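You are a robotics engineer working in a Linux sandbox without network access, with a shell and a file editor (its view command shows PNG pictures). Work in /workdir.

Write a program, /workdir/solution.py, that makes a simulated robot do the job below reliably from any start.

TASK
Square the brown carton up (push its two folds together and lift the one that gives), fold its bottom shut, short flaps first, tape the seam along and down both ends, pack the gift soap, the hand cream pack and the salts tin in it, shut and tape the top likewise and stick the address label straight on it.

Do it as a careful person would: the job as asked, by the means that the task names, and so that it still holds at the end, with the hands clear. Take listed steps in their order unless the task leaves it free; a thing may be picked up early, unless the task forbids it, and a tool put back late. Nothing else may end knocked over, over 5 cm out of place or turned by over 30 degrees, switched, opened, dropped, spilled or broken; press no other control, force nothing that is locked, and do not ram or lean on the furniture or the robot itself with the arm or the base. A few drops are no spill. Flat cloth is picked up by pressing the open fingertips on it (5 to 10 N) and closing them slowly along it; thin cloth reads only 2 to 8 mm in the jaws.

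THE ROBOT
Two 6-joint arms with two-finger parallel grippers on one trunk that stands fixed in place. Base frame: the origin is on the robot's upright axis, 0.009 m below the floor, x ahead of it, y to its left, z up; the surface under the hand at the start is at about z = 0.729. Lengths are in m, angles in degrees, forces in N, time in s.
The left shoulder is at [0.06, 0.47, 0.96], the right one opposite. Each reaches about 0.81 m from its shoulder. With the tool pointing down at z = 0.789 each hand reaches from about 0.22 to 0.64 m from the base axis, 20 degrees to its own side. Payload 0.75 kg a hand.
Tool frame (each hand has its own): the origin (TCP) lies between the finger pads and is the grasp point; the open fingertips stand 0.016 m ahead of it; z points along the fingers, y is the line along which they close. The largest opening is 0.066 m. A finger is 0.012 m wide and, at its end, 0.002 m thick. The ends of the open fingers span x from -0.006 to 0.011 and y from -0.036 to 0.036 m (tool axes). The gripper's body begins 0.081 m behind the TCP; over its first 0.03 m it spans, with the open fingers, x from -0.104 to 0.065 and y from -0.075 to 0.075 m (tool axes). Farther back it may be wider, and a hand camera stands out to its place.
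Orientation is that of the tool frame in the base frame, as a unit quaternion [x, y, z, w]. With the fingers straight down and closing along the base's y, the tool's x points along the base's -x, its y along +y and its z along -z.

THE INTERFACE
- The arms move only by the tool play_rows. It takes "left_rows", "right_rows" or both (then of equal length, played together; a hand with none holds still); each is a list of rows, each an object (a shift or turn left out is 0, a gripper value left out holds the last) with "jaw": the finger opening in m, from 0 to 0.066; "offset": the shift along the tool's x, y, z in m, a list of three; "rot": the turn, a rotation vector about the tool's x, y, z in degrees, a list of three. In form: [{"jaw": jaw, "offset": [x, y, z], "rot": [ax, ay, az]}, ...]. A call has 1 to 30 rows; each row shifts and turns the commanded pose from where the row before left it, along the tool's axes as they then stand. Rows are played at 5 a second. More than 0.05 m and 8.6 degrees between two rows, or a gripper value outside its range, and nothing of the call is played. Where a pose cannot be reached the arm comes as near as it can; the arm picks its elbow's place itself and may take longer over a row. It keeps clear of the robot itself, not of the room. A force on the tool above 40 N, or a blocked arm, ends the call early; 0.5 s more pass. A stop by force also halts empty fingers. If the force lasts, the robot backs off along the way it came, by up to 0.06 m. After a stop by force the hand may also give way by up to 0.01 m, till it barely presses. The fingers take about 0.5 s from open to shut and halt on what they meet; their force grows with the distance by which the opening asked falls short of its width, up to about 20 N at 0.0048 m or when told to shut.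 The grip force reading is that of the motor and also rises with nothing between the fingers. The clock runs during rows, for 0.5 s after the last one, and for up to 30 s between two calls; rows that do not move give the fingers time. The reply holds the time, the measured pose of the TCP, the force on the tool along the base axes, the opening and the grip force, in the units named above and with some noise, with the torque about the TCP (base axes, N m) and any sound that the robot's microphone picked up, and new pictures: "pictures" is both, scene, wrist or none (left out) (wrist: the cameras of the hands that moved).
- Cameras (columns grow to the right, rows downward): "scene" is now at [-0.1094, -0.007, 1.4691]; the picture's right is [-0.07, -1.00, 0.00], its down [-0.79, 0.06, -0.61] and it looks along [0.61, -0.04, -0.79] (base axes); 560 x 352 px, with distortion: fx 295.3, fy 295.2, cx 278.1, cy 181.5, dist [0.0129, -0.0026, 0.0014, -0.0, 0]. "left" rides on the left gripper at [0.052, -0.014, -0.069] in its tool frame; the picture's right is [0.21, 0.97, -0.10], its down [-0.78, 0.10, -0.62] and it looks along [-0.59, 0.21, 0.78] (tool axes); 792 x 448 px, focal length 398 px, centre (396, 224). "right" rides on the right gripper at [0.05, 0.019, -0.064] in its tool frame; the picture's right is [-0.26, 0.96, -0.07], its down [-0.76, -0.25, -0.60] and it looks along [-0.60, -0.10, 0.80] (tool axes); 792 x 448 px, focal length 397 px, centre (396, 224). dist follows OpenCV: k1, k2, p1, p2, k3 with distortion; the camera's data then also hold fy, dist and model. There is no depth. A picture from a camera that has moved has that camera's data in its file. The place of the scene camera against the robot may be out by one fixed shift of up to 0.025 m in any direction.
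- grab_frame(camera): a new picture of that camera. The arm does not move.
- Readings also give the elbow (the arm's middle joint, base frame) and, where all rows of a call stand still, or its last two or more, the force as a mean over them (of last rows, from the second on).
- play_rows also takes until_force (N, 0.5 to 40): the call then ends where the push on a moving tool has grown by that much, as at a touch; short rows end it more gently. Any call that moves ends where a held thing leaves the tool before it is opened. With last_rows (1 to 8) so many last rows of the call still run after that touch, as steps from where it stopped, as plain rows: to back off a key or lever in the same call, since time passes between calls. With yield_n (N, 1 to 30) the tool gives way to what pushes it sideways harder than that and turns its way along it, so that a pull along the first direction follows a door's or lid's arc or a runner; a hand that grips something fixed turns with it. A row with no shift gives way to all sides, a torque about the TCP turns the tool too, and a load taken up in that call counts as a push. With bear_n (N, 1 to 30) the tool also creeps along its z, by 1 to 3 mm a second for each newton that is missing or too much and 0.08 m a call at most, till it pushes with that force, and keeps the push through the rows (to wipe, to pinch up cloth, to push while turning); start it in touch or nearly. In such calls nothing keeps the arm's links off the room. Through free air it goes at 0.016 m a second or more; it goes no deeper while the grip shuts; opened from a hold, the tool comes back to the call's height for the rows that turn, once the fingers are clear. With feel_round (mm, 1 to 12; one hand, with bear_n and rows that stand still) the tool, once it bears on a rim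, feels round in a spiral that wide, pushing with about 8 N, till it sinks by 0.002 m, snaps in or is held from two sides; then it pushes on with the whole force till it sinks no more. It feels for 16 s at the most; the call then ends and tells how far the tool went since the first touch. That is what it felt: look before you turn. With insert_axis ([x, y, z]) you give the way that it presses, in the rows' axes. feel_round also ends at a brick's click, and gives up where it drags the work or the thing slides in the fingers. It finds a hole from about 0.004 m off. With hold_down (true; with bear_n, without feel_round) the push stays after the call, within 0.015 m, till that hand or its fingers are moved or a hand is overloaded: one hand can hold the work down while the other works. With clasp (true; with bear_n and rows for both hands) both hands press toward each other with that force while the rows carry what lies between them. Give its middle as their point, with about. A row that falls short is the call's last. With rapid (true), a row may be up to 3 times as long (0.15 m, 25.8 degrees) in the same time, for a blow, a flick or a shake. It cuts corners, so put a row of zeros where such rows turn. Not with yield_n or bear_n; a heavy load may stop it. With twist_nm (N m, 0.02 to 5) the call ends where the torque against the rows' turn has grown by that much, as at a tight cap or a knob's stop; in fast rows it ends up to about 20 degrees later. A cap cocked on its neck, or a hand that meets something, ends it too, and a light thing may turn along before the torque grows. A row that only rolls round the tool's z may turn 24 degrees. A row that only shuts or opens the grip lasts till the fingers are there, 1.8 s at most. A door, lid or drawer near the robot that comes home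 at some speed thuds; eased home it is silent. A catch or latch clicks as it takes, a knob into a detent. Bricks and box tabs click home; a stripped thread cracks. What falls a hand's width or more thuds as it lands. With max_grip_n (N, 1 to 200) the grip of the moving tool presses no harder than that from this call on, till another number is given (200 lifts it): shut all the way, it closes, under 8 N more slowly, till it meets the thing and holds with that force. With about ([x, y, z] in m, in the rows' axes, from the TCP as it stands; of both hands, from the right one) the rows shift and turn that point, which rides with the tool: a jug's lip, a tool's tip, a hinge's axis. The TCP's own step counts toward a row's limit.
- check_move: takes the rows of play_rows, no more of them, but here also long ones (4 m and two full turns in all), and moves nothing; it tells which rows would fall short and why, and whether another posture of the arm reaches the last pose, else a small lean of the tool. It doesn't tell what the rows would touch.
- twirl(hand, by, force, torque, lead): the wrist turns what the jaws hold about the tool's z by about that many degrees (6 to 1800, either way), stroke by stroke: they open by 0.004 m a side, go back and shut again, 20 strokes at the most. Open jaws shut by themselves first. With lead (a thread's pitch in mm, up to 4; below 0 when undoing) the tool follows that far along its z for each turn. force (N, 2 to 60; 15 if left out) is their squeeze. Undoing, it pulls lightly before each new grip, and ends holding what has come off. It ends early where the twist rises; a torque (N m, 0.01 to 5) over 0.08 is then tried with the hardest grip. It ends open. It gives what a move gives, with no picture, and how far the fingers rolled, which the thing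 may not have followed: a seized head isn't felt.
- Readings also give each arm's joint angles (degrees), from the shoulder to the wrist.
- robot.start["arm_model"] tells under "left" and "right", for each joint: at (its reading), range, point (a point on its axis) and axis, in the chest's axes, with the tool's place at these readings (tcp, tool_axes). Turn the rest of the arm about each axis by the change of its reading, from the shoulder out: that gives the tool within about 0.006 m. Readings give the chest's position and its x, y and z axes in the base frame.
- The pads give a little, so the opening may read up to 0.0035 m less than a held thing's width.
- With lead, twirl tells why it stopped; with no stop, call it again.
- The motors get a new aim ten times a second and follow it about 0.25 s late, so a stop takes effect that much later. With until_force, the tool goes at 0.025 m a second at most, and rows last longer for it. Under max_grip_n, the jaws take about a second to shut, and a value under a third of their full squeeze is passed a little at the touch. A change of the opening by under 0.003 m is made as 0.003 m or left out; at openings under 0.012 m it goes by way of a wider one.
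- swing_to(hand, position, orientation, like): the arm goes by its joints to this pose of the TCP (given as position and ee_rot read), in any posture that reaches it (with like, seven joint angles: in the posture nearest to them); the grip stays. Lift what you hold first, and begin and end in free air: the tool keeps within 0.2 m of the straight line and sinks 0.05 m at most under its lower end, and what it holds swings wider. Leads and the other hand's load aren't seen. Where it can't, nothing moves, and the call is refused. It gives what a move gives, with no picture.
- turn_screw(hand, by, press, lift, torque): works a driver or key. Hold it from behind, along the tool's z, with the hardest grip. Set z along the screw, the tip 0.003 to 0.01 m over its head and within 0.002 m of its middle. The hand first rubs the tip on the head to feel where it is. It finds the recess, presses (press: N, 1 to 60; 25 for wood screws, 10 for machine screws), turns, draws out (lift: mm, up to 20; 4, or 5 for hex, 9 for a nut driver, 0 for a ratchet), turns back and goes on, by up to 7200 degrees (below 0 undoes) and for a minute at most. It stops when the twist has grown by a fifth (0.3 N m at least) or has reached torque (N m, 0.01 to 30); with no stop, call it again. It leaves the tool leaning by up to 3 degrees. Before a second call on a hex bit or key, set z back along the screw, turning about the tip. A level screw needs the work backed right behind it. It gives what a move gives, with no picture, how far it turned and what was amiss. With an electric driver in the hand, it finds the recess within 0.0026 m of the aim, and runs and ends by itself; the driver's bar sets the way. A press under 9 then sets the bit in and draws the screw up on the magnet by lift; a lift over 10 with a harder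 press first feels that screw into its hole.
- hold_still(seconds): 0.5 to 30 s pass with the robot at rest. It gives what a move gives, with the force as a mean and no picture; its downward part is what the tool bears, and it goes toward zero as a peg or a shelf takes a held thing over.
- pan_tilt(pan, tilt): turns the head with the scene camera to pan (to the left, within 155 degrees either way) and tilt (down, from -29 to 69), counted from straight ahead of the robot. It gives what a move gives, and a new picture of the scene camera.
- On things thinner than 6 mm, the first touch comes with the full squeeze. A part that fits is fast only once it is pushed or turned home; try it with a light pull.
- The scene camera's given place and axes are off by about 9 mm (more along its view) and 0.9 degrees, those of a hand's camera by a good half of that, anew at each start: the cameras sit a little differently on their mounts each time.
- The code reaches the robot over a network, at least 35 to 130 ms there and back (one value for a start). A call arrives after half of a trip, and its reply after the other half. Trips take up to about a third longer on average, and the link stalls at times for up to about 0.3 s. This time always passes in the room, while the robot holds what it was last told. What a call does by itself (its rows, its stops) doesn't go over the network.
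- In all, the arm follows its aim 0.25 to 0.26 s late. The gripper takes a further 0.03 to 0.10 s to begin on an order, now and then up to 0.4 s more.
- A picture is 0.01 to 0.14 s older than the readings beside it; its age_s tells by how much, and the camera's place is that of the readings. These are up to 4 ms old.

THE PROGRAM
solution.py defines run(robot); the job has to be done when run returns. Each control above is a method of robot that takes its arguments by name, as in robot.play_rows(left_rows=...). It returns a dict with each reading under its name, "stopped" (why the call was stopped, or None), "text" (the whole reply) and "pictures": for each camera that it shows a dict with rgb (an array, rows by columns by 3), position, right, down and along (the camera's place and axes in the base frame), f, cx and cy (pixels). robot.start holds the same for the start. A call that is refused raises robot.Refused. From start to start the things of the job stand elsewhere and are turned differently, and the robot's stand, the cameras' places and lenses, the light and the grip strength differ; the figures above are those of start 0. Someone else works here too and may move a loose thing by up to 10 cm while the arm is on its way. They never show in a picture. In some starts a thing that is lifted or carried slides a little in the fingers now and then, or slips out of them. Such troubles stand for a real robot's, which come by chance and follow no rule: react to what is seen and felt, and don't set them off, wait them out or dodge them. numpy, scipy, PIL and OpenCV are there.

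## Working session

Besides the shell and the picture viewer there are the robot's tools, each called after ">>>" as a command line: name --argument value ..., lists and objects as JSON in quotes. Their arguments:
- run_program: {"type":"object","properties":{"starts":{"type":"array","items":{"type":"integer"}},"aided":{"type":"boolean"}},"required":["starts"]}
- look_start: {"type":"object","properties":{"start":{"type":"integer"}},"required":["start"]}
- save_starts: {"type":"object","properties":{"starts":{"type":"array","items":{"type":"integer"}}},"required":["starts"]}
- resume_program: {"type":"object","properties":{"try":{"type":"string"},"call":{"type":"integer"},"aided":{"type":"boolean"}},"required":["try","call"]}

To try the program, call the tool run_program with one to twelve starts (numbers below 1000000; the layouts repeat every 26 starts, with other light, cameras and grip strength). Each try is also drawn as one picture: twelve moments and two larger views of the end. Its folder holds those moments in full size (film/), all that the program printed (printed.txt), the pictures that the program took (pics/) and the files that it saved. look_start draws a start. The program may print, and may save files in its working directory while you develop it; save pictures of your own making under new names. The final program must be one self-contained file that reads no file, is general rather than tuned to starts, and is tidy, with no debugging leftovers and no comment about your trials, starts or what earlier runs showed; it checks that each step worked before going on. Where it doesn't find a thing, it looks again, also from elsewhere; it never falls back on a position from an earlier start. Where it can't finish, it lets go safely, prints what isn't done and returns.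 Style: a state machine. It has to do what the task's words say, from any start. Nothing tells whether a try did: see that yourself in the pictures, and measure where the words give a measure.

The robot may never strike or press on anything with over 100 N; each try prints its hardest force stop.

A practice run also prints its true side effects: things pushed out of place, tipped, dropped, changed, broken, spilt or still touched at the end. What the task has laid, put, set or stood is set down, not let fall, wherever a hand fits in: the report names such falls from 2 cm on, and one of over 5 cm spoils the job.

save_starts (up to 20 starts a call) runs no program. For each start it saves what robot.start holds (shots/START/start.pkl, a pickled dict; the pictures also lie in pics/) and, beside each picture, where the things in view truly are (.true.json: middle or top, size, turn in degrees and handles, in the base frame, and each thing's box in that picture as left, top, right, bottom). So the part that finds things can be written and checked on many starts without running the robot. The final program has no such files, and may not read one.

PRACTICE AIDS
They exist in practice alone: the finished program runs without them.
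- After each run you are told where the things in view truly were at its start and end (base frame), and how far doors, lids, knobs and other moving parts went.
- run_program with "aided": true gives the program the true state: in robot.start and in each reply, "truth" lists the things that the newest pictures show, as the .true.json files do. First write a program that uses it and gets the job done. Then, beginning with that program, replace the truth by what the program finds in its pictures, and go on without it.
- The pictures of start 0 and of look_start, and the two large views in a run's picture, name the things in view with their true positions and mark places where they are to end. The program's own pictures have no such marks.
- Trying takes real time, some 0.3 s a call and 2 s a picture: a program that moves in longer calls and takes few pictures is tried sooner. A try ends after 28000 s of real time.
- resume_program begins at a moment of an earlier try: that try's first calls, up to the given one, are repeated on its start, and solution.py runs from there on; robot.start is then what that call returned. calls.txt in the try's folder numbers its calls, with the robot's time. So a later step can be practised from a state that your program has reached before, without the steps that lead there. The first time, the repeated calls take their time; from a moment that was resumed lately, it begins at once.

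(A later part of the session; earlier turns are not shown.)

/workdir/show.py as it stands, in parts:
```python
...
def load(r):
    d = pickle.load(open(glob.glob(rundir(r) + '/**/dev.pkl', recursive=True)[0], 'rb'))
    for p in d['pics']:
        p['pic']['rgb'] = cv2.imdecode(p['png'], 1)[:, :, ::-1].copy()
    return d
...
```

```bash
cd /workdir && ls && wc -l dev/*.py && cat dev/kin.py dev/motion.py
```

```text
__pycache__
dev
dry.py
lg
mk.py
pics
runs
shots
show.py
solution.py
start0
tmp
   89 dev/devtools.py
  108 dev/kin.py
  100 dev/look.py
  148 dev/motion.py
   21 dev/x.py
   25 dev/x1.py
   43 dev/x2.py
   17 dev/x3.py
  551 total
import math
import re
import numpy as np
import cv2
from scipy.spatial.transform import Rotation as Rot

EX, EY, EZ = np.eye(3)
SIDE = {"left": 1.0, "right": -1.0}
UPPER_ARM, UPPER_BEND, FOREARM, HAND = math.hypot(0.3, 0.06), math.atan2(0.06, 0.3), 0.3, 0.2
JOINT_RANGE = np.array([[-175, 175], [-104, 70], [2, 178], [-175, 175], [-105, 126], [-175, 175]], float)


def vec(*a):
    return np.array(a, float)


def unit(v):
    return np.asarray(v, float) / np.linalg.norm(v)


def turn(axis, degrees):
    return Rot.from_rotvec(unit(axis) * math.radians(degrees)).as_matrix()


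def pose(p=(0, 0, 0), R=np.eye(3)):
    T = np.eye(4)
    T[:3, :3], T[:3, 3] = R, p
    return T


def inverse(T):
    return pose(-T[:3, :3].T @ T[:3, 3], T[:3, :3].T)


def apply(T, points):
    return np.asarray(points, float) @ T[:3, :3].T + T[:3, 3]


def shifted(T, d):
    return pose(T[:3, 3] + d, T[:3, :3])


def rotvec(R):
    return np.degrees(Rot.from_matrix(R).as_rotvec())


def tool_axes(fingers, closing):
    """Tool orientation from the way the fingers point and the line they close along."""
    z = unit(fingers)
    y = unit(np.asarray(closing, float) - z * np.dot(closing, z))
    return np.column_stack([np.cross(y, z), y, z])


def between(A, B, t):
    R = A[:3, :3] @ Rot.from_rotvec(np.radians(rotvec(A[:3, :3].T @ B[:3, :3])) * t).as_matrix()
    return pose(A[:3, 3] + t * (B[:3, 3] - A[:3, 3]), R)


def wrap(degrees, period=360.0):
    return (degrees + period / 2) % period - period / 2


def shoulder(hand):
    return vec(0.06, 0.47 * SIDE[hand], 0.9602)


def forward(hand, q):
    """Tool pose for six joint angles."""
    s = -SIDE[hand]
    waist = turn(EZ, s * q[0])
    elbow = shoulder(hand) + waist @ turn(EY, q[1]) @ vec(0.06, 0, 0.3)
    fore = waist @ turn(EY, q[1] + q[2])
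    R = fore @ turn(EZ, s * q[3]) @ turn(EY, q[4]) @ turn(EZ, s * q[5])
    return pose(elbow + fore[:, 2] * FOREARM + R[:, 2] * HAND, R)


def postures(hand, T):
    """Both wrist solutions (elbow up) for a tool pose; none where it is out of reach."""
    s = -SIDE[hand]
    w = T[:3, 3] - T[:3, 2] * HAND - shoulder(hand)
    d = np.linalg.norm(w)
    if d > UPPER_ARM + FOREARM - 0.003:
        return []
    azimuth = math.degrees(math.atan2(w[1], w[0]))
    lean = math.atan2(math.hypot(w[0], w[1]), w[2])
    upper = lean - math.acos((UPPER_ARM ** 2 + d * d - FOREARM ** 2) / (2 * UPPER_ARM * d))
    fore = lean + math.acos((FOREARM ** 2 + d * d - UPPER_ARM ** 2) / (2 * FOREARM * d))
    q1, q2 = math.degrees(upper - UPPER_BEND), math.degrees(fore - upper + UPPER_BEND)
    M = (turn(EZ, azimuth) @ turn(EY, q1 + q2)).T @ T[:3, :3]
    bend = math.degrees(math.acos(np.clip(M[2, 2], -1, 1)))
    a, b = math.degrees(math.atan2(M[1, 2], M[0, 2])), math.degrees(math.atan2(M[2, 1], -M[2, 0]))
    return [vec(s * azimuth, q1, q2, s * a, bend, s * b),
            vec(s * azimuth, q1, q2, s * wrap(a + 180), -bend, s * wrap(b + 180))]


def joint_margin(q):
    return min((q - JOINT_RANGE[:, 0]).min(), (JOINT_RANGE[:, 1] - q).min())


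def within_reach(hand, T, point=(0, 0, 0.016), reach=0.59):
    """The pose, leant about a point of the tool toward the shoulder as far as the arm needs it."""
    p = apply(T, point)
    for _ in range(90):
        wrist = T[:3, 3] - HAND * T[:3, 2]
        if np.linalg.norm(wrist - shoulder(hand)) < reach:
            break
        T = pose(p, turn(np.cross(wrist - p, shoulder(hand) - p), 1)) @ shifted(T, -p)
    return T


class Trouble(Exception):
    pass


JOINT_DRAG = vec(0.12, 0.55, 0.35, 0.15, 0.26, 0.22)
JOINT_GIVE = vec(0.75, 0.2, 0.25, 1.5, 0.7, 5.0)


def jacobian(hand, q):
    """Tool speed and spin for each joint's turn (per radian)."""
    s = -SIDE[hand]
    waist = turn(EZ, s * q[0])
    fore = waist @ turn(EY, q[1] + q[2])
    T = forward(hand, q)
    elbow = shoulder(hand) + waist @ turn(EY, q[1]) @ vec(0.06, 0, 0.3)
    wrist = T[:3, 3] - HAND * T[:3, 2]
    axes = np.array([s * EZ, waist[:, 1], waist[:, 1], s * fore[:, 2], (fore @ turn(EZ, s * q[3]))[:, 1], T[:3, 2]])
    arms = T[:3, 3] - np.array([shoulder(hand), shoulder(hand), elbow, wrist, wrist, wrist])
    return np.vstack([np.cross(axes, arms).T, axes.T])


def joint_sag(hand, q, push):
    """How far each joint gives under the arm's weight and the tool's push (force and torque)."""
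    def heights(q):
        T = forward(hand, q)
        return vec((turn(EY, q[1]) @ vec(0.06, 0, 0.3))[2], T[2, 3] - HAND * T[2, 2], 0.1 * T[2, 2])
    levers = np.array([heights(q + d) - heights(q) for d in np.eye(6) * 0.01]) / math.radians(0.01)
    return -(levers @ vec(0.7, 1.5, 1)) * vec(0, 1.36, 0.9, 5, 2.5, 0) - JOINT_GIVE * (push @ jacobian(hand, q))


def nearest_posture(hand, T, q):
    options = [p for p in postures(hand, T) if joint_margin(p) > 0]
    if not options:
        raise Trouble(f"the {hand} arm cannot reach {np.round(T[:3, 3], 3)}")
    return min(options, key=lambda p: np.abs(p - q).sum())


class Arms:
    """Plays absolute tool poses as rows, leading each joint by its friction and sag."""

    def __init__(self, robot):
        self.robot = robot
        self.reading = robot.start
        self.aim = {h: self.measured(h) for h in SIDE}
        self.command = dict(self.aim)
        self.drag = {h: np.zeros(6) for h in SIDE}
        self.load = {h: np.zeros(6) for h in SIDE}
        self.jaw = {h: self.opening(h) for h in SIDE}

    def measured(self, hand):
        r = self.reading
        return pose(r[hand + "_position"], Rot.from_quat(r[hand + "_ee_rot"]).as_matrix())

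    def joints(self, hand):
        return np.delete(np.array(self.reading[hand + "_joint angles"], float), 2)

    def force(self, hand):
        return np.array(self.reading[hand + "_contact_force"], float)

    def opening(self, hand):
        return self.reading[hand + "_opening"]

    def note(self, reply):
        self.reading = {**self.reading, **reply}
        DEV.record(self, reply)
        return reply

    def swing(self, hand, T, like=None):
        q = nearest_posture(hand, T, vec(0, 0, 90, 0, 120, 0) if like is None else like)
        q = q - joint_sag(hand, q, self.load[hand])
        C = forward(hand, q)
        reply = self.robot.swing_to(hand=hand, position=C[:3, 3].tolist(),
                                    orientation=Rot.from_matrix(C[:3, :3]).as_quat().tolist(),
                                    like=np.insert(q, 2, 0).tolist())
        self.aim[hand], self.command[hand], self.drag[hand] = T, C, np.zeros(6)
        return self.note(reply)

    def _commands(self, hand, path, push):
        q = self.joints(hand)
        if postures(hand, self.aim[hand]):
            q = min(postures(hand, self.aim[hand]), key=lambda p: np.abs(p - q).sum())
        out = []
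        pushes = np.linspace(self.load[hand], self.load[hand] if push is None else np.r_[push, np.zeros(3)][:6], len(path) + 1)
        for T, self.load[hand] in zip(path, pushes[1:]):
            before, q = q, nearest_posture(hand, T, q)
            if np.abs(q - before).max() > 45:
                DEV.log("JUMP", hand, before, q)
            self.drag[hand] = np.clip(self.drag[hand] + 4 * (q - before), -JOINT_DRAG, JOINT_DRAG)
            out.append(forward(hand, q + self.drag[hand] - joint_sag(hand, q, self.load[hand])))
        return out

    def play(self, paths, jaws=None, push=None, **options):
        """paths: hand -> poses, one for each row."""
        count = max(len(p) for p in paths.values())
        paths = {h: list(p) + [p[-1]] * (count - len(p)) for h, p in paths.items()}
        commands = {h: [self.command[h]] + self._commands(h, p, (push or {}).get(h)) for h, p in paths.items()}
        for first in range(0, count, 30):
            last = min(count, first + 30)
            rows = {}
            for hand, C in commands.items():
                steps = [inverse(C[i]) @ C[i + 1] for i in range(first, last)]
                rows[hand + "_rows"] = [{"offset": s[:3, 3].tolist(), "rot": rotvec(s[:3, :3]).tolist()} for s in steps]
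                if jaws and hand in jaws and first == 0:
                    rows[hand + "_rows"][0]["jaw"] = self.jaw[hand] = float(jaws[hand])
            reply = self.robot.play_rows(**rows, **options)
            self.reading = {**self.reading, **reply}
            stop = reply["stopped"] or ""
            for hand, C in commands.items():
                self.aim[hand], self.command[hand] = paths[hand][last - 1], C[last]
                if stop:
                    q = self.joints(hand)
                    self.aim[hand] = self.measured(hand)
                    self.drag[hand], self.load[hand] = np.zeros(6), np.zeros(6)
                    self.command[hand] = forward(hand, q - joint_sag(hand, q, self.load[hand]))
                    if "row's line" in stop:
                        i = first + int(re.search(r"row (\d+)", stop).group(1))
                        d = C[i][:3, 3] - C[i - 1][:3, 3]
                        t = (self.command[hand][:3, 3] - C[i][:3, 3]) @ d / max(d @ d, 1e-12)
                        self.command[hand] = shifted(C[i], t * d)
                        self.aim[hand][:3, :3] = paths[hand][i - 1][:3, :3]
            self.note(reply)
            if stop:
                DEV.log("stopped:", stop[8:70])
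                break
        return reply

    def move(self, goals, speed=0.15, spin=35.0, jaws=None, **options):
        """goals: hand -> a pose or a list of way poses, passed in step with the other hand."""
        goals = {h: [g] if isinstance(g, np.ndarray) else list(g) for h, g in goals.items()}
        at = {h: self.aim[h] for h in goals}
        paths = {h: [] for h in goals}
        for k in range(max(len(g) for g in goals.values())):
            to = {h: g[min(k, len(g) - 1)] for h, g in goals.items()}
            count = 1
            for h in goals:
                step = inverse(at[h]) @ to[h]
                count = max(count, math.ceil(np.linalg.norm(step[:3, 3]) * 5 / speed - 1e-6),
                            math.ceil(np.linalg.norm(rotvec(step[:3, :3])) * 5 / spin - 1e-6))
            for h in goals:
                paths[h] += [between(at[h], to[h], (i + 1) / count) for i in range(count)]
            at = to
        return self.play(paths, jaws, **options)

    def grip(self, hand, width, rows=1, **options):
        self.jaw[hand] = width
        return self.note(self.robot.play_rows(**{hand + "_rows": [{"jaw": float(width)}] * rows}, **options))
```

```bash
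cd /workdir && cat dev/devtools.py dev/look.py mk.py dry.py && sed -n '/^def experiment/,$p' runs/032_start19/solution.py
```

```text
import pickle, os, traceback


class Dev:
    def __init__(self):
        self.rec = []
        self.lines = []
        self.pics = []
        self.calls = 0
        self.truth = {}
        self.arms = None

    def wrap(self, robot):
        dev = self

        class W:
            Refused = robot.Refused
            start = robot.start

            def __getattr__(self, name):
                def call(**kw):
                    dev.calls += 1
                    try:
                        r = getattr(robot, name)(**kw)
                    except robot.Refused as e:
                        dev.log("REFUSED", name, e)
                        raise
                    dev.last = (name, {k: v for k, v in kw.items() if not k.endswith("_rows")})
                    dev.seen(r)
                    for k in r:
                        if not k.startswith(("left", "right", "chest", "head", "time", "text", "truth", "pictures", "stopped", "taken")) or "short" in k:
                            dev.log("NOTE", k, r[k])
                    return r
                return call
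        self.robot = W()
        self.seen(robot.start)
        return self.robot

    def seen(self, r):
        self.fresh = {t["name"]: t for t in r.get("truth") or []}
        self.truth.update(self.fresh)
        for cam, p in (r.get("pictures") or {}).items():
            rd = self.arms.reading if self.arms else r
            rd = {**rd, **r}
            self.pics.append(dict(call=self.calls, cam=cam, tag="", truth=self.fresh,
                                  reading={k: v for k, v in rd.items() if k not in ("pictures", "truth", "text", "arm_model")},
                                  png=cv2.imencode(".png", p["rgb"][:, :, ::-1])[1],
                                  pic={k: v for k, v in p.items() if k != "rgb"}))

    def record(self, arms, reply):
        self.arms = arms
        self.rec.append(dict(call=self.calls, what=self.last, aim={h: T.copy() for h, T in arms.aim.items()}, command=dict(arms.command), drag=dict(arms.drag), load=dict(arms.load), jaw=dict(arms.jaw),
                             reply={k: v for k, v in reply.items() if k != "pictures"}))

    def log(self, *a):
        with np.printoptions(precision=4, suppress=True, linewidth=200):
            self.lines.append("[%d] " % self.calls + " ".join(("%.4f" % x if isinstance(x, float) else str(x)) for x in a))

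    def snap(self, cam, tag=""):
        r = self.robot.grab_frame(camera=cam)
        self.pics[-1]["tag"] = tag
        return r["pictures"][cam]

    def state(self, tag, hands=("left", "right")):
        a = self.arms
        for h in hands:
            M = a.measured(h)
            f = lambda v, n=0: ",".join("%.*f" % (n, x) for x in v)
            self.log(tag, h[0], "p", f(M[:3, 3] * 1000), "e", f((M[:3, 3] - a.aim[h][:3, 3]) * 1000),
                     "r", f(rotvec(M[:3, :3] @ a.aim[h][:3, :3].T)), "F", f(a.force(h)), "j%.1f" % (a.opening(h) * 1000))

    def save(self):
        pickle.dump(dict(rec=self.rec, pics=self.pics, marks=getattr(self, "marks", {})), open("dev.pkl", "wb"))
        open("log.txt", "w").write("\n".join(self.lines) + "\n")


DEV = Dev()


def run(robot):
    robot = DEV.wrap(robot)
    try:
        experiment(robot)
    except Exception:
        DEV.log(traceback.format_exc())
        print(traceback.format_exc()[-600:])
    DEV.save()


def cam_in_tool(robot, hand):
    p = robot.start["pictures"].get(hand) or robot.grab_frame(camera=hand)["pictures"][hand]
    r = robot.start
    T = pose(r[hand + "_position"], Rot.from_quat(r[hand + "_ee_rot"]).as_matrix())
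    return inverse(T) @ pose(p["position"], np.column_stack([p["right"], p["down"], p["along"]]))


def view_pose(C, hand, target, direction, dist, rolls=range(-180, 180, 15)):
    ray = unit(C[:3, :3] @ vec(0, -0.25, 1))
    A = tool_axes(ray, EY)
    best = None
    for roll in rolls:
        d = unit(direction)
        B = turn(d, roll) @ tool_axes(d, np.cross(EZ, d) if abs(d[2]) < 0.99 else EY)
        R = B @ A.T
        T = pose(np.asarray(target) - d * dist - R @ C[:3, 3], R)
        qs = postures(hand, T)
        if not qs or joint_margin(qs[0]) < 3:
            continue
        low = apply(T, [[0, .036, .016], [0, -.036, .016], [-.104, 0, -.09], [.065, 0, -.09], [0, .075, -.09], [0, -.075, -.09]])[:, 2].min()
        score = min(low, 0.82) - 1e-5 * abs(qs[0][5])
        if best is None or score > best[0]:
            best = score, T
    return best


def tr(name):
    return DEV.truth.get(name) or DEV.truth.get("brown carton " + name)


def angles(tag=""):
    f = DEV.fresh
    DEV.log(tag, " ".join("%s=%.1f" % ("".join(w[0] for w in k.split()[2:4]), v["now"]) for k, v in sorted(f.items()) if "now" in v and (v["now"] or "wall" in k)),
            *[(v["centre"], v["yaw"], v["tilt"]) for k, v in f.items() if k == "brown carton"])


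def tip(p, R, off=(0, 0, 0.016)):
    return pose(p - R @ np.asarray(off, float), R)


def lean(u, deg):
    return -EZ * math.cos(math.radians(deg)) + u * math.sin(math.radians(deg))


def dev_arms(robot):
    if RESUME:
        robot.start = {**RESUME["arms"]["reading"], **robot.start}
    A = Arms(robot); DEV.arms = A
    if RESUME:
        DEV.calls = RESUME["call"]
        for k, v in RESUME["arms"].items():
            if k != "reading":
                setattr(A, k, v)
    return A


def gun(tag=""):
    g = DEV.fresh.get("red tape gun")
    DEV.log(tag, "gun", *([g["centre"], g["yaw"], g["tilt"], g["handles"], g["foot_top_z"]] if g else []))


GRASP = pose((-0.036, -0.018, -0.006), tool_axes(lean(EX, 40), EY))
ROLLER = vec(0.141, -0.050, 0)


def gun_pose(p, t, th):
    x = lean(-t, th); z = np.cross(EZ, t)
    return tip(p, np.column_stack([x, np.cross(z, x), z]), ROLLER)


def true_gun(A):
    g = DEV.fresh.get("red tape gun")
    if not g:
        return None
    G = A.measured("right") @ inverse(GRASP)
    a = unit(G[:3, :3] @ vec(-0.094, -0.018, 0)); b = unit(np.array(g["handles"][0]) - g["centre"])
    return pose(g["centre"], Rot.from_rotvec(np.cross(a, b)).as_matrix() @ G[:3, :3])


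def roller(A, tag=""):
    G = true_gun(A); N = A.measured("right") @ inverse(GRASP)
    f = lambda v, n=0: ",".join("%.*f" % (n, x) for x in v)
    DEV.log(tag, "aim", f(apply(A.aim["right"] @ inverse(GRASP), ROLLER) * 1000), "read", f(apply(N, ROLLER) * 1000), *(["true", f(apply(G, ROLLER) * 1000), "rot", f(rotvec(G[:3, :3] @ N[:3, :3].T))] if G is not None else []), "F", f(A.force("right")), "j%.1f" % (A.opening("right") * 1000))
    return None if G is None else apply(G, ROLLER)


def carton():
    """x along the seam (toward the left wall), z toward the top flaps, origin in the middle"""
    f = DEV.truth
    g = lambda n: np.array(tr(n)["centre"])
    c = (g("brown carton") + g("back wall")) / 2
    z = -unit(tr("left wall")["axis"]); x = g("left wall") - g("right wall"); x = unit(x - z * (x @ z))
    return pose(c, np.column_stack([x, np.cross(z, x), z]))


def clasp_pose(K, point, normal, closing, beta, gap=0.0):
    R = turn(closing, beta) @ tool_axes(-np.asarray(normal, float), closing)
    return K @ tip(point + normal * (gap + 0.007 * abs(math.sin(math.radians(beta)))), R, (0.001, 0, 0.016))
#!/usr/bin/env python3
"""mk.py [-r RUN CALL] files...: builds solution.py from library parts (+ the remembered state for a resume)"""
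import sys, pickle, base64, zlib, py_compile, show
a = sys.argv[1:]; extra = 'RESUME = None\n'
if a[0] == '-r':
    d = pickle.load(open(show.rundir(a[1]) + '/dev.pkl', 'rb')); call = int(a[2])
    r = [r for r in d['rec'] if r['call'] <= call][-1]
    st = {k: r[k] for k in ('aim', 'command', 'drag', 'load', 'jaw')}; st['reading'] = {k: v for k, v in r['reply'].items() if k not in ('truth', 'text')}
    marks = {c: m for c, m in d['marks'].items() if c <= call}
    blob = dict(arms=st, call=call, mark=marks[max(marks)] if marks else None)
    extra = 'import base64, zlib\nRESUME = pickle.loads(zlib.decompress(base64.b64decode(%r)))\n' % base64.b64encode(zlib.compress(pickle.dumps(blob)))
    a = a[3:]
s = ''.join(open('/workdir/dev/' + f + '.py').read() for f in ['kin', 'motion', 'devtools']) + extra + ''.join(open('/workdir/dev/' + f + '.py').read() for f in ['look'] + a)
open('/workdir/solution.py', 'w').write(s); py_compile.compile('/workdir/solution.py', doraise=True)
if '-r' in sys.argv:
    import dry; dry.main(sys.argv[2], int(sys.argv[3]))
"""dry run of solution.py against a kinematic mock"""
import sys, pickle, numpy as np, show, importlib.util, os
def main(run=None, call=None, start=19):
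    spec = importlib.util.spec_from_file_location('S', '/workdir/solution.py'); S = importlib.util.module_from_spec(spec); spec.loader.exec_module(S)
    st = pickle.load(open('/workdir/shots/%d/start.pkl' % start, 'rb')); pics = dict(st['pictures']); truth = {}
    if run:
        d = show.load(run)
        for r in d['rec']:
            if r['call'] <= call: truth.update({t['name']: t for t in r['reply'].get('truth') or []}); st = {**st, **r['reply']}
        for p in d['pics']:
            if p['call'] <= call + 1: truth.update(p['truth']); pics[p['cam']] = p['pic']
    class R:
        class Refused(Exception): pass
        start = {**st, 'truth': list(truth.values())}
        now = dict(start)
        C = dict(S.RESUME['arms']['command']) if run else {h: S.pose(st[h + '_position'], S.Rot.from_quat(st[h + '_ee_rot']).as_matrix()) for h in S.SIDE}
        def put(s, h, T, like=None):
            s.C[h] = T
            q0 = np.delete(like or s.now[h + '_joint angles'], 2)
            qs = S.postures(h, T)
            q = min(qs, key=lambda p: np.abs(p - q0).sum()) if qs else q0
            q = q + S.joint_sag(h, q, np.zeros(6)); T = S.forward(h, q)
            s.now.update({h + '_position': T[:3, 3].tolist(), h + '_ee_rot': S.Rot.from_matrix(T[:3, :3]).as_quat().tolist(), h + '_joint angles': np.insert(q, 2, 0).tolist()})
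        def reply(s, **k): return {**s.now, 'stopped': None, 'pictures': {}, **k}
        def swing_to(s, hand, position, orientation, like):
            s.put(hand, S.pose(position, S.Rot.from_quat(orientation).as_matrix()), like); return s.reply()
        def play_rows(s, **k):
            for h in S.SIDE:
                for r in k.get(h + '_rows', []):
                    o, w = r.get('offset', [0, 0, 0]), r.get('rot', [0, 0, 0])
                    if np.linalg.norm(o) > 0.05 or np.linalg.norm(w) > 8.6: raise s.Refused('row too long %s %s' % (o, w))
                    s.put(h, s.C[h] @ S.pose(o, S.Rot.from_rotvec(np.radians(w)).as_matrix()))
                    if 'jaw' in r: s.now[h + '_opening'] = r['jaw']
            return s.reply()
        def grab_frame(s, camera): return s.reply(pictures={camera: pics[camera]})
        def pan_tilt(s, **k): return s.grab_frame('scene')
        def hold_still(s, **k): return s.reply()
    os.chdir('/workdir/tmp'); S.run(R())
    bad = [l for l in S.DEV.lines if 'JUMP' in l]
    print('dry:', len(bad), 'jumps', *bad[:2], *[l[-700:] for l in S.DEV.lines if 'Traceback' in l][:0])
def experiment(robot):
    A = dev_arms(robot)
    DEV.snap("scene")
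    K = carton(); h = "left"
    p = np.array(tr("right bottom flap")["pivot"]); i = unit((K[:3, 3] - p) * [1, 1, 0])
    def at(r, z, ln=28, f=1):
        off = (0, f * SIDE[h] * 0.033, 0.016)
        return within_reach(h, tip(p + r * i + z * EZ, tool_axes(lean(i, ln), -SIDE[h] * i), off), off)
    rb = lambda tag: DEV.log(tag, tr("right bottom flap")["now"], A.force(h), tr("brown carton")["centre"])
    A.move({h: [at(0.035, 0.01), at(0.0, 0.05)]}, speed=0.05); rb("free")
    A.move({"right": [within_reach("right", shifted(A.aim["right"], d), reach=0.58) for d in (0.015 * i + 0.04 * EZ, 0.02 * i + 0.12 * EZ, 0.14 * EZ - 0.15 * EY)]})
    A.move({h: at(0.035, 0.055, 28, -1)}, speed=0.05); rb("over")
    p = np.array(tr("right bottom flap")["pivot"])
    for r, z in ((0.05, 0.02), (0.055, 0.0), (0.05, -0.02), (0.045, -0.035), (0.04, -0.045), (0.033, -0.055)):
        A.move({h: at(r, z, 28, -1)}, speed=0.04); rb("z%.3f" % z); DEV.state("", [h])
    A.note(robot.hold_still(seconds=12)); rb("held"); DEV.snap("scene")
    A.move({h: [at(0.05, -0.02, 28, -1), at(0.04, 0.05, 28, -1)]}, speed=0.05); rb("free")
    A.note(robot.hold_still(seconds=10)); rb("later")
    DEV.snap("scene")
```

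View /workdir/start0/pics/000_scene.png

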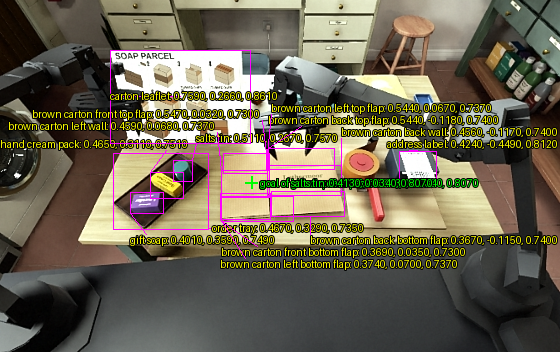

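```bash
cd /workdir && ./lg 32 | tail -20; ls runs/032_start19 runs/032_start19/*; cat show.py; ls pics tmp | head -80
```

```text
[88] free 54.1000 [  5.  -13.7  -1. ] [0.387, 0.053, 0.854]
[90] over 54.0000 [  3.3 -14.9  -0.5] [0.384, 0.054, 0.854]
[91] z0.020 64.7000 [-0.1 -0.8  6.7] [0.384, 0.054, 0.854]
[91]  l p 262,26,922 e 2,-1,3 r -1,-0,0 F -0,-1,7 j65.8
[92] z0.000 84.9000 [ 1.4 -1.6  7.1] [0.384, 0.054, 0.854]
[92]  l p 266,24,904 e 2,-2,4 r -1,-0,0 F 1,-2,7 j65.8
[93] z-0.020 104.2000 [ 1.9 -2.7  7.6] [0.382, 0.055, 0.854]
[93]  l p 264,26,885 e 4,-2,5 r -1,-1,0 F 2,-3,8 j66.0
[94] z-0.035 121.0000 [ 1.1 -1.2  7.2] [0.381, 0.055, 0.854]
[94]  l p 258,28,870 e 3,-2,6 r -1,-0,0 F 1,-1,7 j66.0
[95] z-0.045 132.2000 [ 0.9 -2.4  7.3] [0.381, 0.054, 0.854]
[95]  l p 254,29,861 e 3,-2,6 r -1,-0,0 F 1,-2,7 j66.0
[96] z-0.055 143.3000 [ 0.6 -2.7  7.6] [0.381, 0.054, 0.854]
[96]  l p 248,32,851 e 4,-3,6 r -1,-1,0 F 1,-3,8 j66.0
[97] held 144.4000 [ 1.  -2.7  6.8] [0.381, 0.054, 0.854]
[99] free 87.6000 [ 0.9 -0.1 -6.3] [0.375, 0.059, 0.854]
[100] later 87.6000 [ 0.7 -0.3 -6.5] [0.375, 0.059, 0.854]
runs/032_start19/calls.txt
runs/032_start19/dev.pkl
runs/032_start19/film.png
runs/032_start19/log.txt
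runs/032_start19/printed.txt
runs/032_start19/solution.py

runs/032_start19:
calls.txt
dev.pkl
film
film.png
log.txt
pics
printed.txt
solution.py

runs/032_start19/film:
00_145s.png
01_146s.png
02_146s.png
03_155s.png
04_173s.png
05_173s.png
06_173s.png
07_173s.png
08_186s.png
09_186s.png
10_186s.png
11_187s.png

runs/032_start19/pics:
120_scene.json
120_scene.png
133_scene.json
133_scene.png
137_scene.json
137_scene.png
#!/usr/bin/env python3
"""show.py RUN [indices...] [-c cols] [-s scale] [--crop x0,y0,x1,y1]: mosaic of a run's pictures in tmp/a.png"""
import sys, pickle, glob, argparse, cv2, numpy as np
def rundir(r):
    n, _, st = str(r).partition(':')
    if n == 'l': n = max(int(d.split('/')[-1].split('_')[0]) for d in glob.glob('/workdir/runs/*_start*'))
    return sorted(glob.glob('/workdir/runs/%03d_start%s' % (int(n), st or '*')))[0]
def load(r):
    d = pickle.load(open(glob.glob(rundir(r) + '/**/dev.pkl', recursive=True)[0], 'rb'))
    for p in d['pics']:
        p['pic']['rgb'] = cv2.imdecode(p['png'], 1)[:, :, ::-1].copy()
    return d
def mosaic(ims, cols):
    h = max(i.shape[0] for i in ims); w = max(i.shape[1] for i in ims)
    cols = min(cols, len(ims)); rows = -(-len(ims) // cols)
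    out = np.zeros((rows * h, cols * w, 3), np.uint8)
    for k, i in enumerate(ims):
        out[k // cols * h:k // cols * h + i.shape[0], k % cols * w:k % cols * w + i.shape[1]] = i
    return out
if __name__ == '__main__':
    ap = argparse.ArgumentParser(); ap.add_argument('run'); ap.add_argument('idx', nargs='*', type=int)
    ap.add_argument('-c', type=int, default=2); ap.add_argument('-s', type=float, default=1); ap.add_argument('--crop', default='150,105,414,254'); ap.add_argument('--cam'); ap.add_argument('-l', action='store_true'); ap.add_argument('-t')
    a = ap.parse_args(); d = load(a.run); ims = []
    for k, p in enumerate(d['pics']):
        if a.l: print(k, p['call'], p['cam'], p['tag'], end='; ')
        if (a.idx and k not in a.idx) or (not a.idx and p['call'] == 0) or (a.cam and p['cam'] not in a.cam) or (a.t and a.t not in p['tag']): continue
        im = p['pic']['rgb'][:, :, ::-1]
        if p['cam'] == 'scene':
            x0, y0, x1, y1 = map(int, a.crop.split(',')); f = 792 / (x1 - x0) * a.s
            im = cv2.resize(im[y0:y1, x0:x1], None, fx=f, fy=f, interpolation=cv2.INTER_CUBIC)
        else:
            if p['pic']['down'][2] > 0: im = im[::-1, ::-1]
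            im = cv2.resize(im, None, fx=a.s, fy=a.s, interpolation=cv2.INTER_AREA if a.s < 1 else cv2.INTER_CUBIC)
        im = im.copy(); t = '%d c%d %s %s' % (k, p['call'], p['cam'][0], p['tag'])
        cv2.putText(im, t, (3, 14), 0, 0.5, (0, 0, 0), 3); cv2.putText(im, t, (3, 14), 0, 0.5, (0, 255, 255), 1); ims.append(im)
    if ims: cv2.imwrite('/workdir/tmp/a.png', mosaic(ims, a.c))
pics:

tmp:
a.png
dev.pkl
grid.png
k.py
k2.py
k3.py
log.txt
r.py
s0.png
tab.py
tab2.py
```

View /workdir/runs/032_start19/film.png

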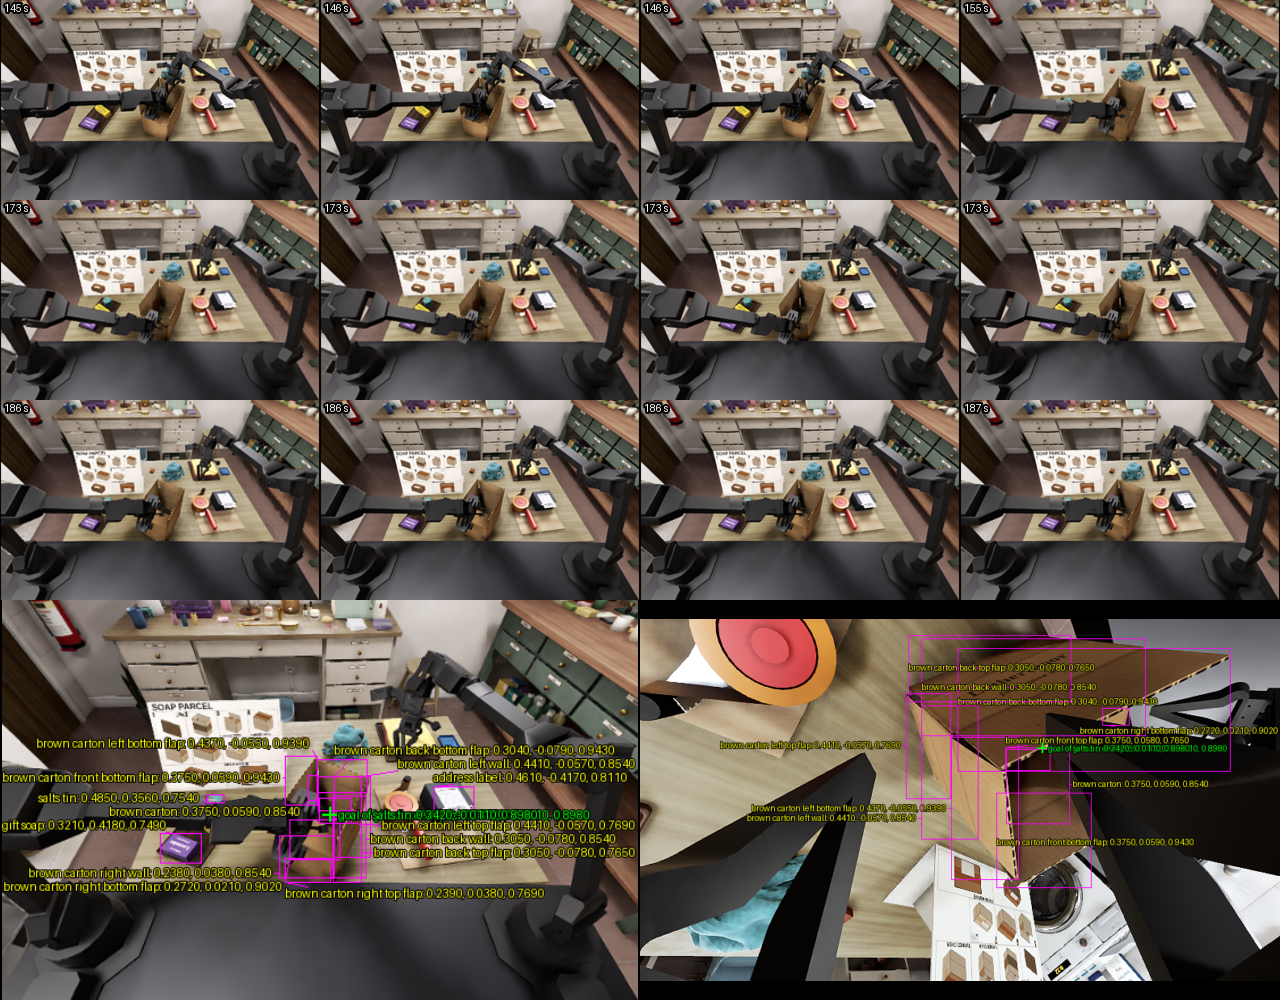

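```bash
cd /workdir && cat shots/19/pics/*scene.true.json | python3 -c "
import json,sys
d=json.load(sys.stdin)
for t in (d if isinstance(d,list) else d.get('things',d)): print(t)
"; ls start0 start0/*; cat runs/032_start19/printed.txt | head -20
```

```text
{'name': 'brown carton', 'centre': [0.35, 0.069, 0.729], 'size': [0.22, 0.101, 0.004], 'yaw': -87.0, 'tilt': 0, 'foot_top_z': [0.727, 0.731]}
{'name': 'gift soap', 'centre': [0.319, 0.418, 0.749], 'size': [0.09, 0.056, 0.033], 'yaw': 69.0, 'tilt': 0, 'foot_top_z': [0.732, 0.765], 'box': [176, 173, 208, 200]}
{'name': 'brown carton inside', 'top': [0.306, 0.066, 0.806], 'size': [0.208, 0.138], 'yaw': -87.0}
{'name': 'hand cream pack', 'centre': [0.413, 0.371, 0.75], 'size': [0.106, 0.038, 0.036], 'yaw': 53.0, 'tilt': 0, 'foot_top_z': [0.732, 0.768], 'box': [200, 155, 226, 181]}
{'name': 'salts tin', 'centre': [0.483, 0.356, 0.754], 'size': [0.051, 0.051, 0.043], 'yaw': -176.0, 'tilt': 0, 'foot_top_z': [0.732, 0.775], 'box': [216, 146, 230, 162]}
{'name': 'address label', 'centre': [0.461, -0.417, 0.811], 'size': [0.076, 0.114, 0.0], 'yaw': -81.0, 'tilt': 0, 'foot_top_z': [0.81, 0.811]}
{'name': 'brown carton back wall', 'centre': [0.359, -0.081, 0.738], 'moves': 'turns', 'axis': [-1.0, -0.06, 0.0], 'pivot': [0.366, -0.19, 0.736], 'now': 178.0, 'shut_open': [90.0, 0.0], 'box': [299, 184, 364, 216]}
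{'name': 'order tray', 'centre': [0.399, 0.384, 0.733], 'size': [0.153, 0.244, 0.012], 'yaw': -110.0, 'tilt': 0, 'foot_top_z': [0.727, 0.739], 'box': [172, 145, 245, 205]}
{'name': 'brown carton left wall', 'centre': [0.348, 0.104, 0.736], 'moves': 'turns', 'axis': [-1.0, -0.06, 0.0], 'pivot': [0.353, 0.029, 0.737], 'now': 2.0, 'shut_open': [90.0, 0.0], 'box': [257, 182, 301, 208]}
{'name': 'brown carton back bottom flap', 'centre': [0.27, -0.086, 0.738], 'handles': [[0.243, -0.123, 0.738]], 'moves': 'turns', 'axis': [0.06, -1.0, 0.0], 'pivot': [0.309, -0.084, 0.738], 'now': 0.0, 'shut_open': [90.0, 0.0], 'box': [298, 209, 365, 238]}
{'name': 'brown carton back top flap', 'centre': [0.448, -0.075, 0.738], 'handles': [[0.478, -0.073, 0.738]], 'moves': 'turns', 'axis': [-0.06, 1.0, 0.0], 'pivot': [0.41, -0.077, 0.738], 'now': 0.0, 'shut_open': [90.0, 0.0], 'box': [302, 168, 361, 191]}
{'name': 'brown carton front bottom flap', 'centre': [0.261, 0.064, 0.729], 'handles': [[0.23, 0.098, 0.729]], 'moves': 'turns', 'axis': [-0.06, 1.0, 0.0], 'pivot': [0.3, 0.066, 0.729], 'now': 0.0, 'shut_open': [90.0, 0.0], 'box': [263, 210, 318, 233]}
{'name': 'brown carton front top flap', 'centre': [0.439, 0.074, 0.729], 'handles': [[0.468, 0.076, 0.729]], 'moves': 'turns', 'axis': [0.06, -1.0, 0.0], 'pivot': [0.401, 0.072, 0.729], 'now': 0.0, 'shut_open': [90.0, 0.0], 'box': [300, 170, 304, 185]}
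{'name': 'brown carton left bottom flap', 'centre': [0.263, 0.099, 0.736], 'handles': [[0.235, 0.073, 0.736]], 'moves': 'turns', 'axis': [0.06, -1.0, 0.03], 'pivot': [0.301, 0.101, 0.736], 'now': 0.0, 'shut_open': [90.0, 0.0], 'box': [253, 204, 298, 228]}
{'name': 'brown carton left top flap', 'centre': [0.433, 0.109, 0.736], 'handles': [[0.462, 0.111, 0.736]], 'moves': 'turns', 'axis': [-0.06, 1.0, -0.03], 'pivot': [0.395, 0.107, 0.736], 'now': 0.0, 'shut_open': [90.0, 0.0], 'box': [262, 167, 302, 186]}
{'name': 'red tape gun', 'centre': [0.431, -0.274, 0.764], 'size': [0.307, 0.125, 0.058], 'yaw': 9.0, 'tilt': 0, 'foot_top_z': [0.735, 0.793], 'handles': [[0.341, -0.307, 0.764]], 'box': [367, 153, 411, 230]}
start0:
pics

start0/pics:
000_left.json
000_left.png
000_right.json
000_right.png
000_scene.json
000_scene.png
```

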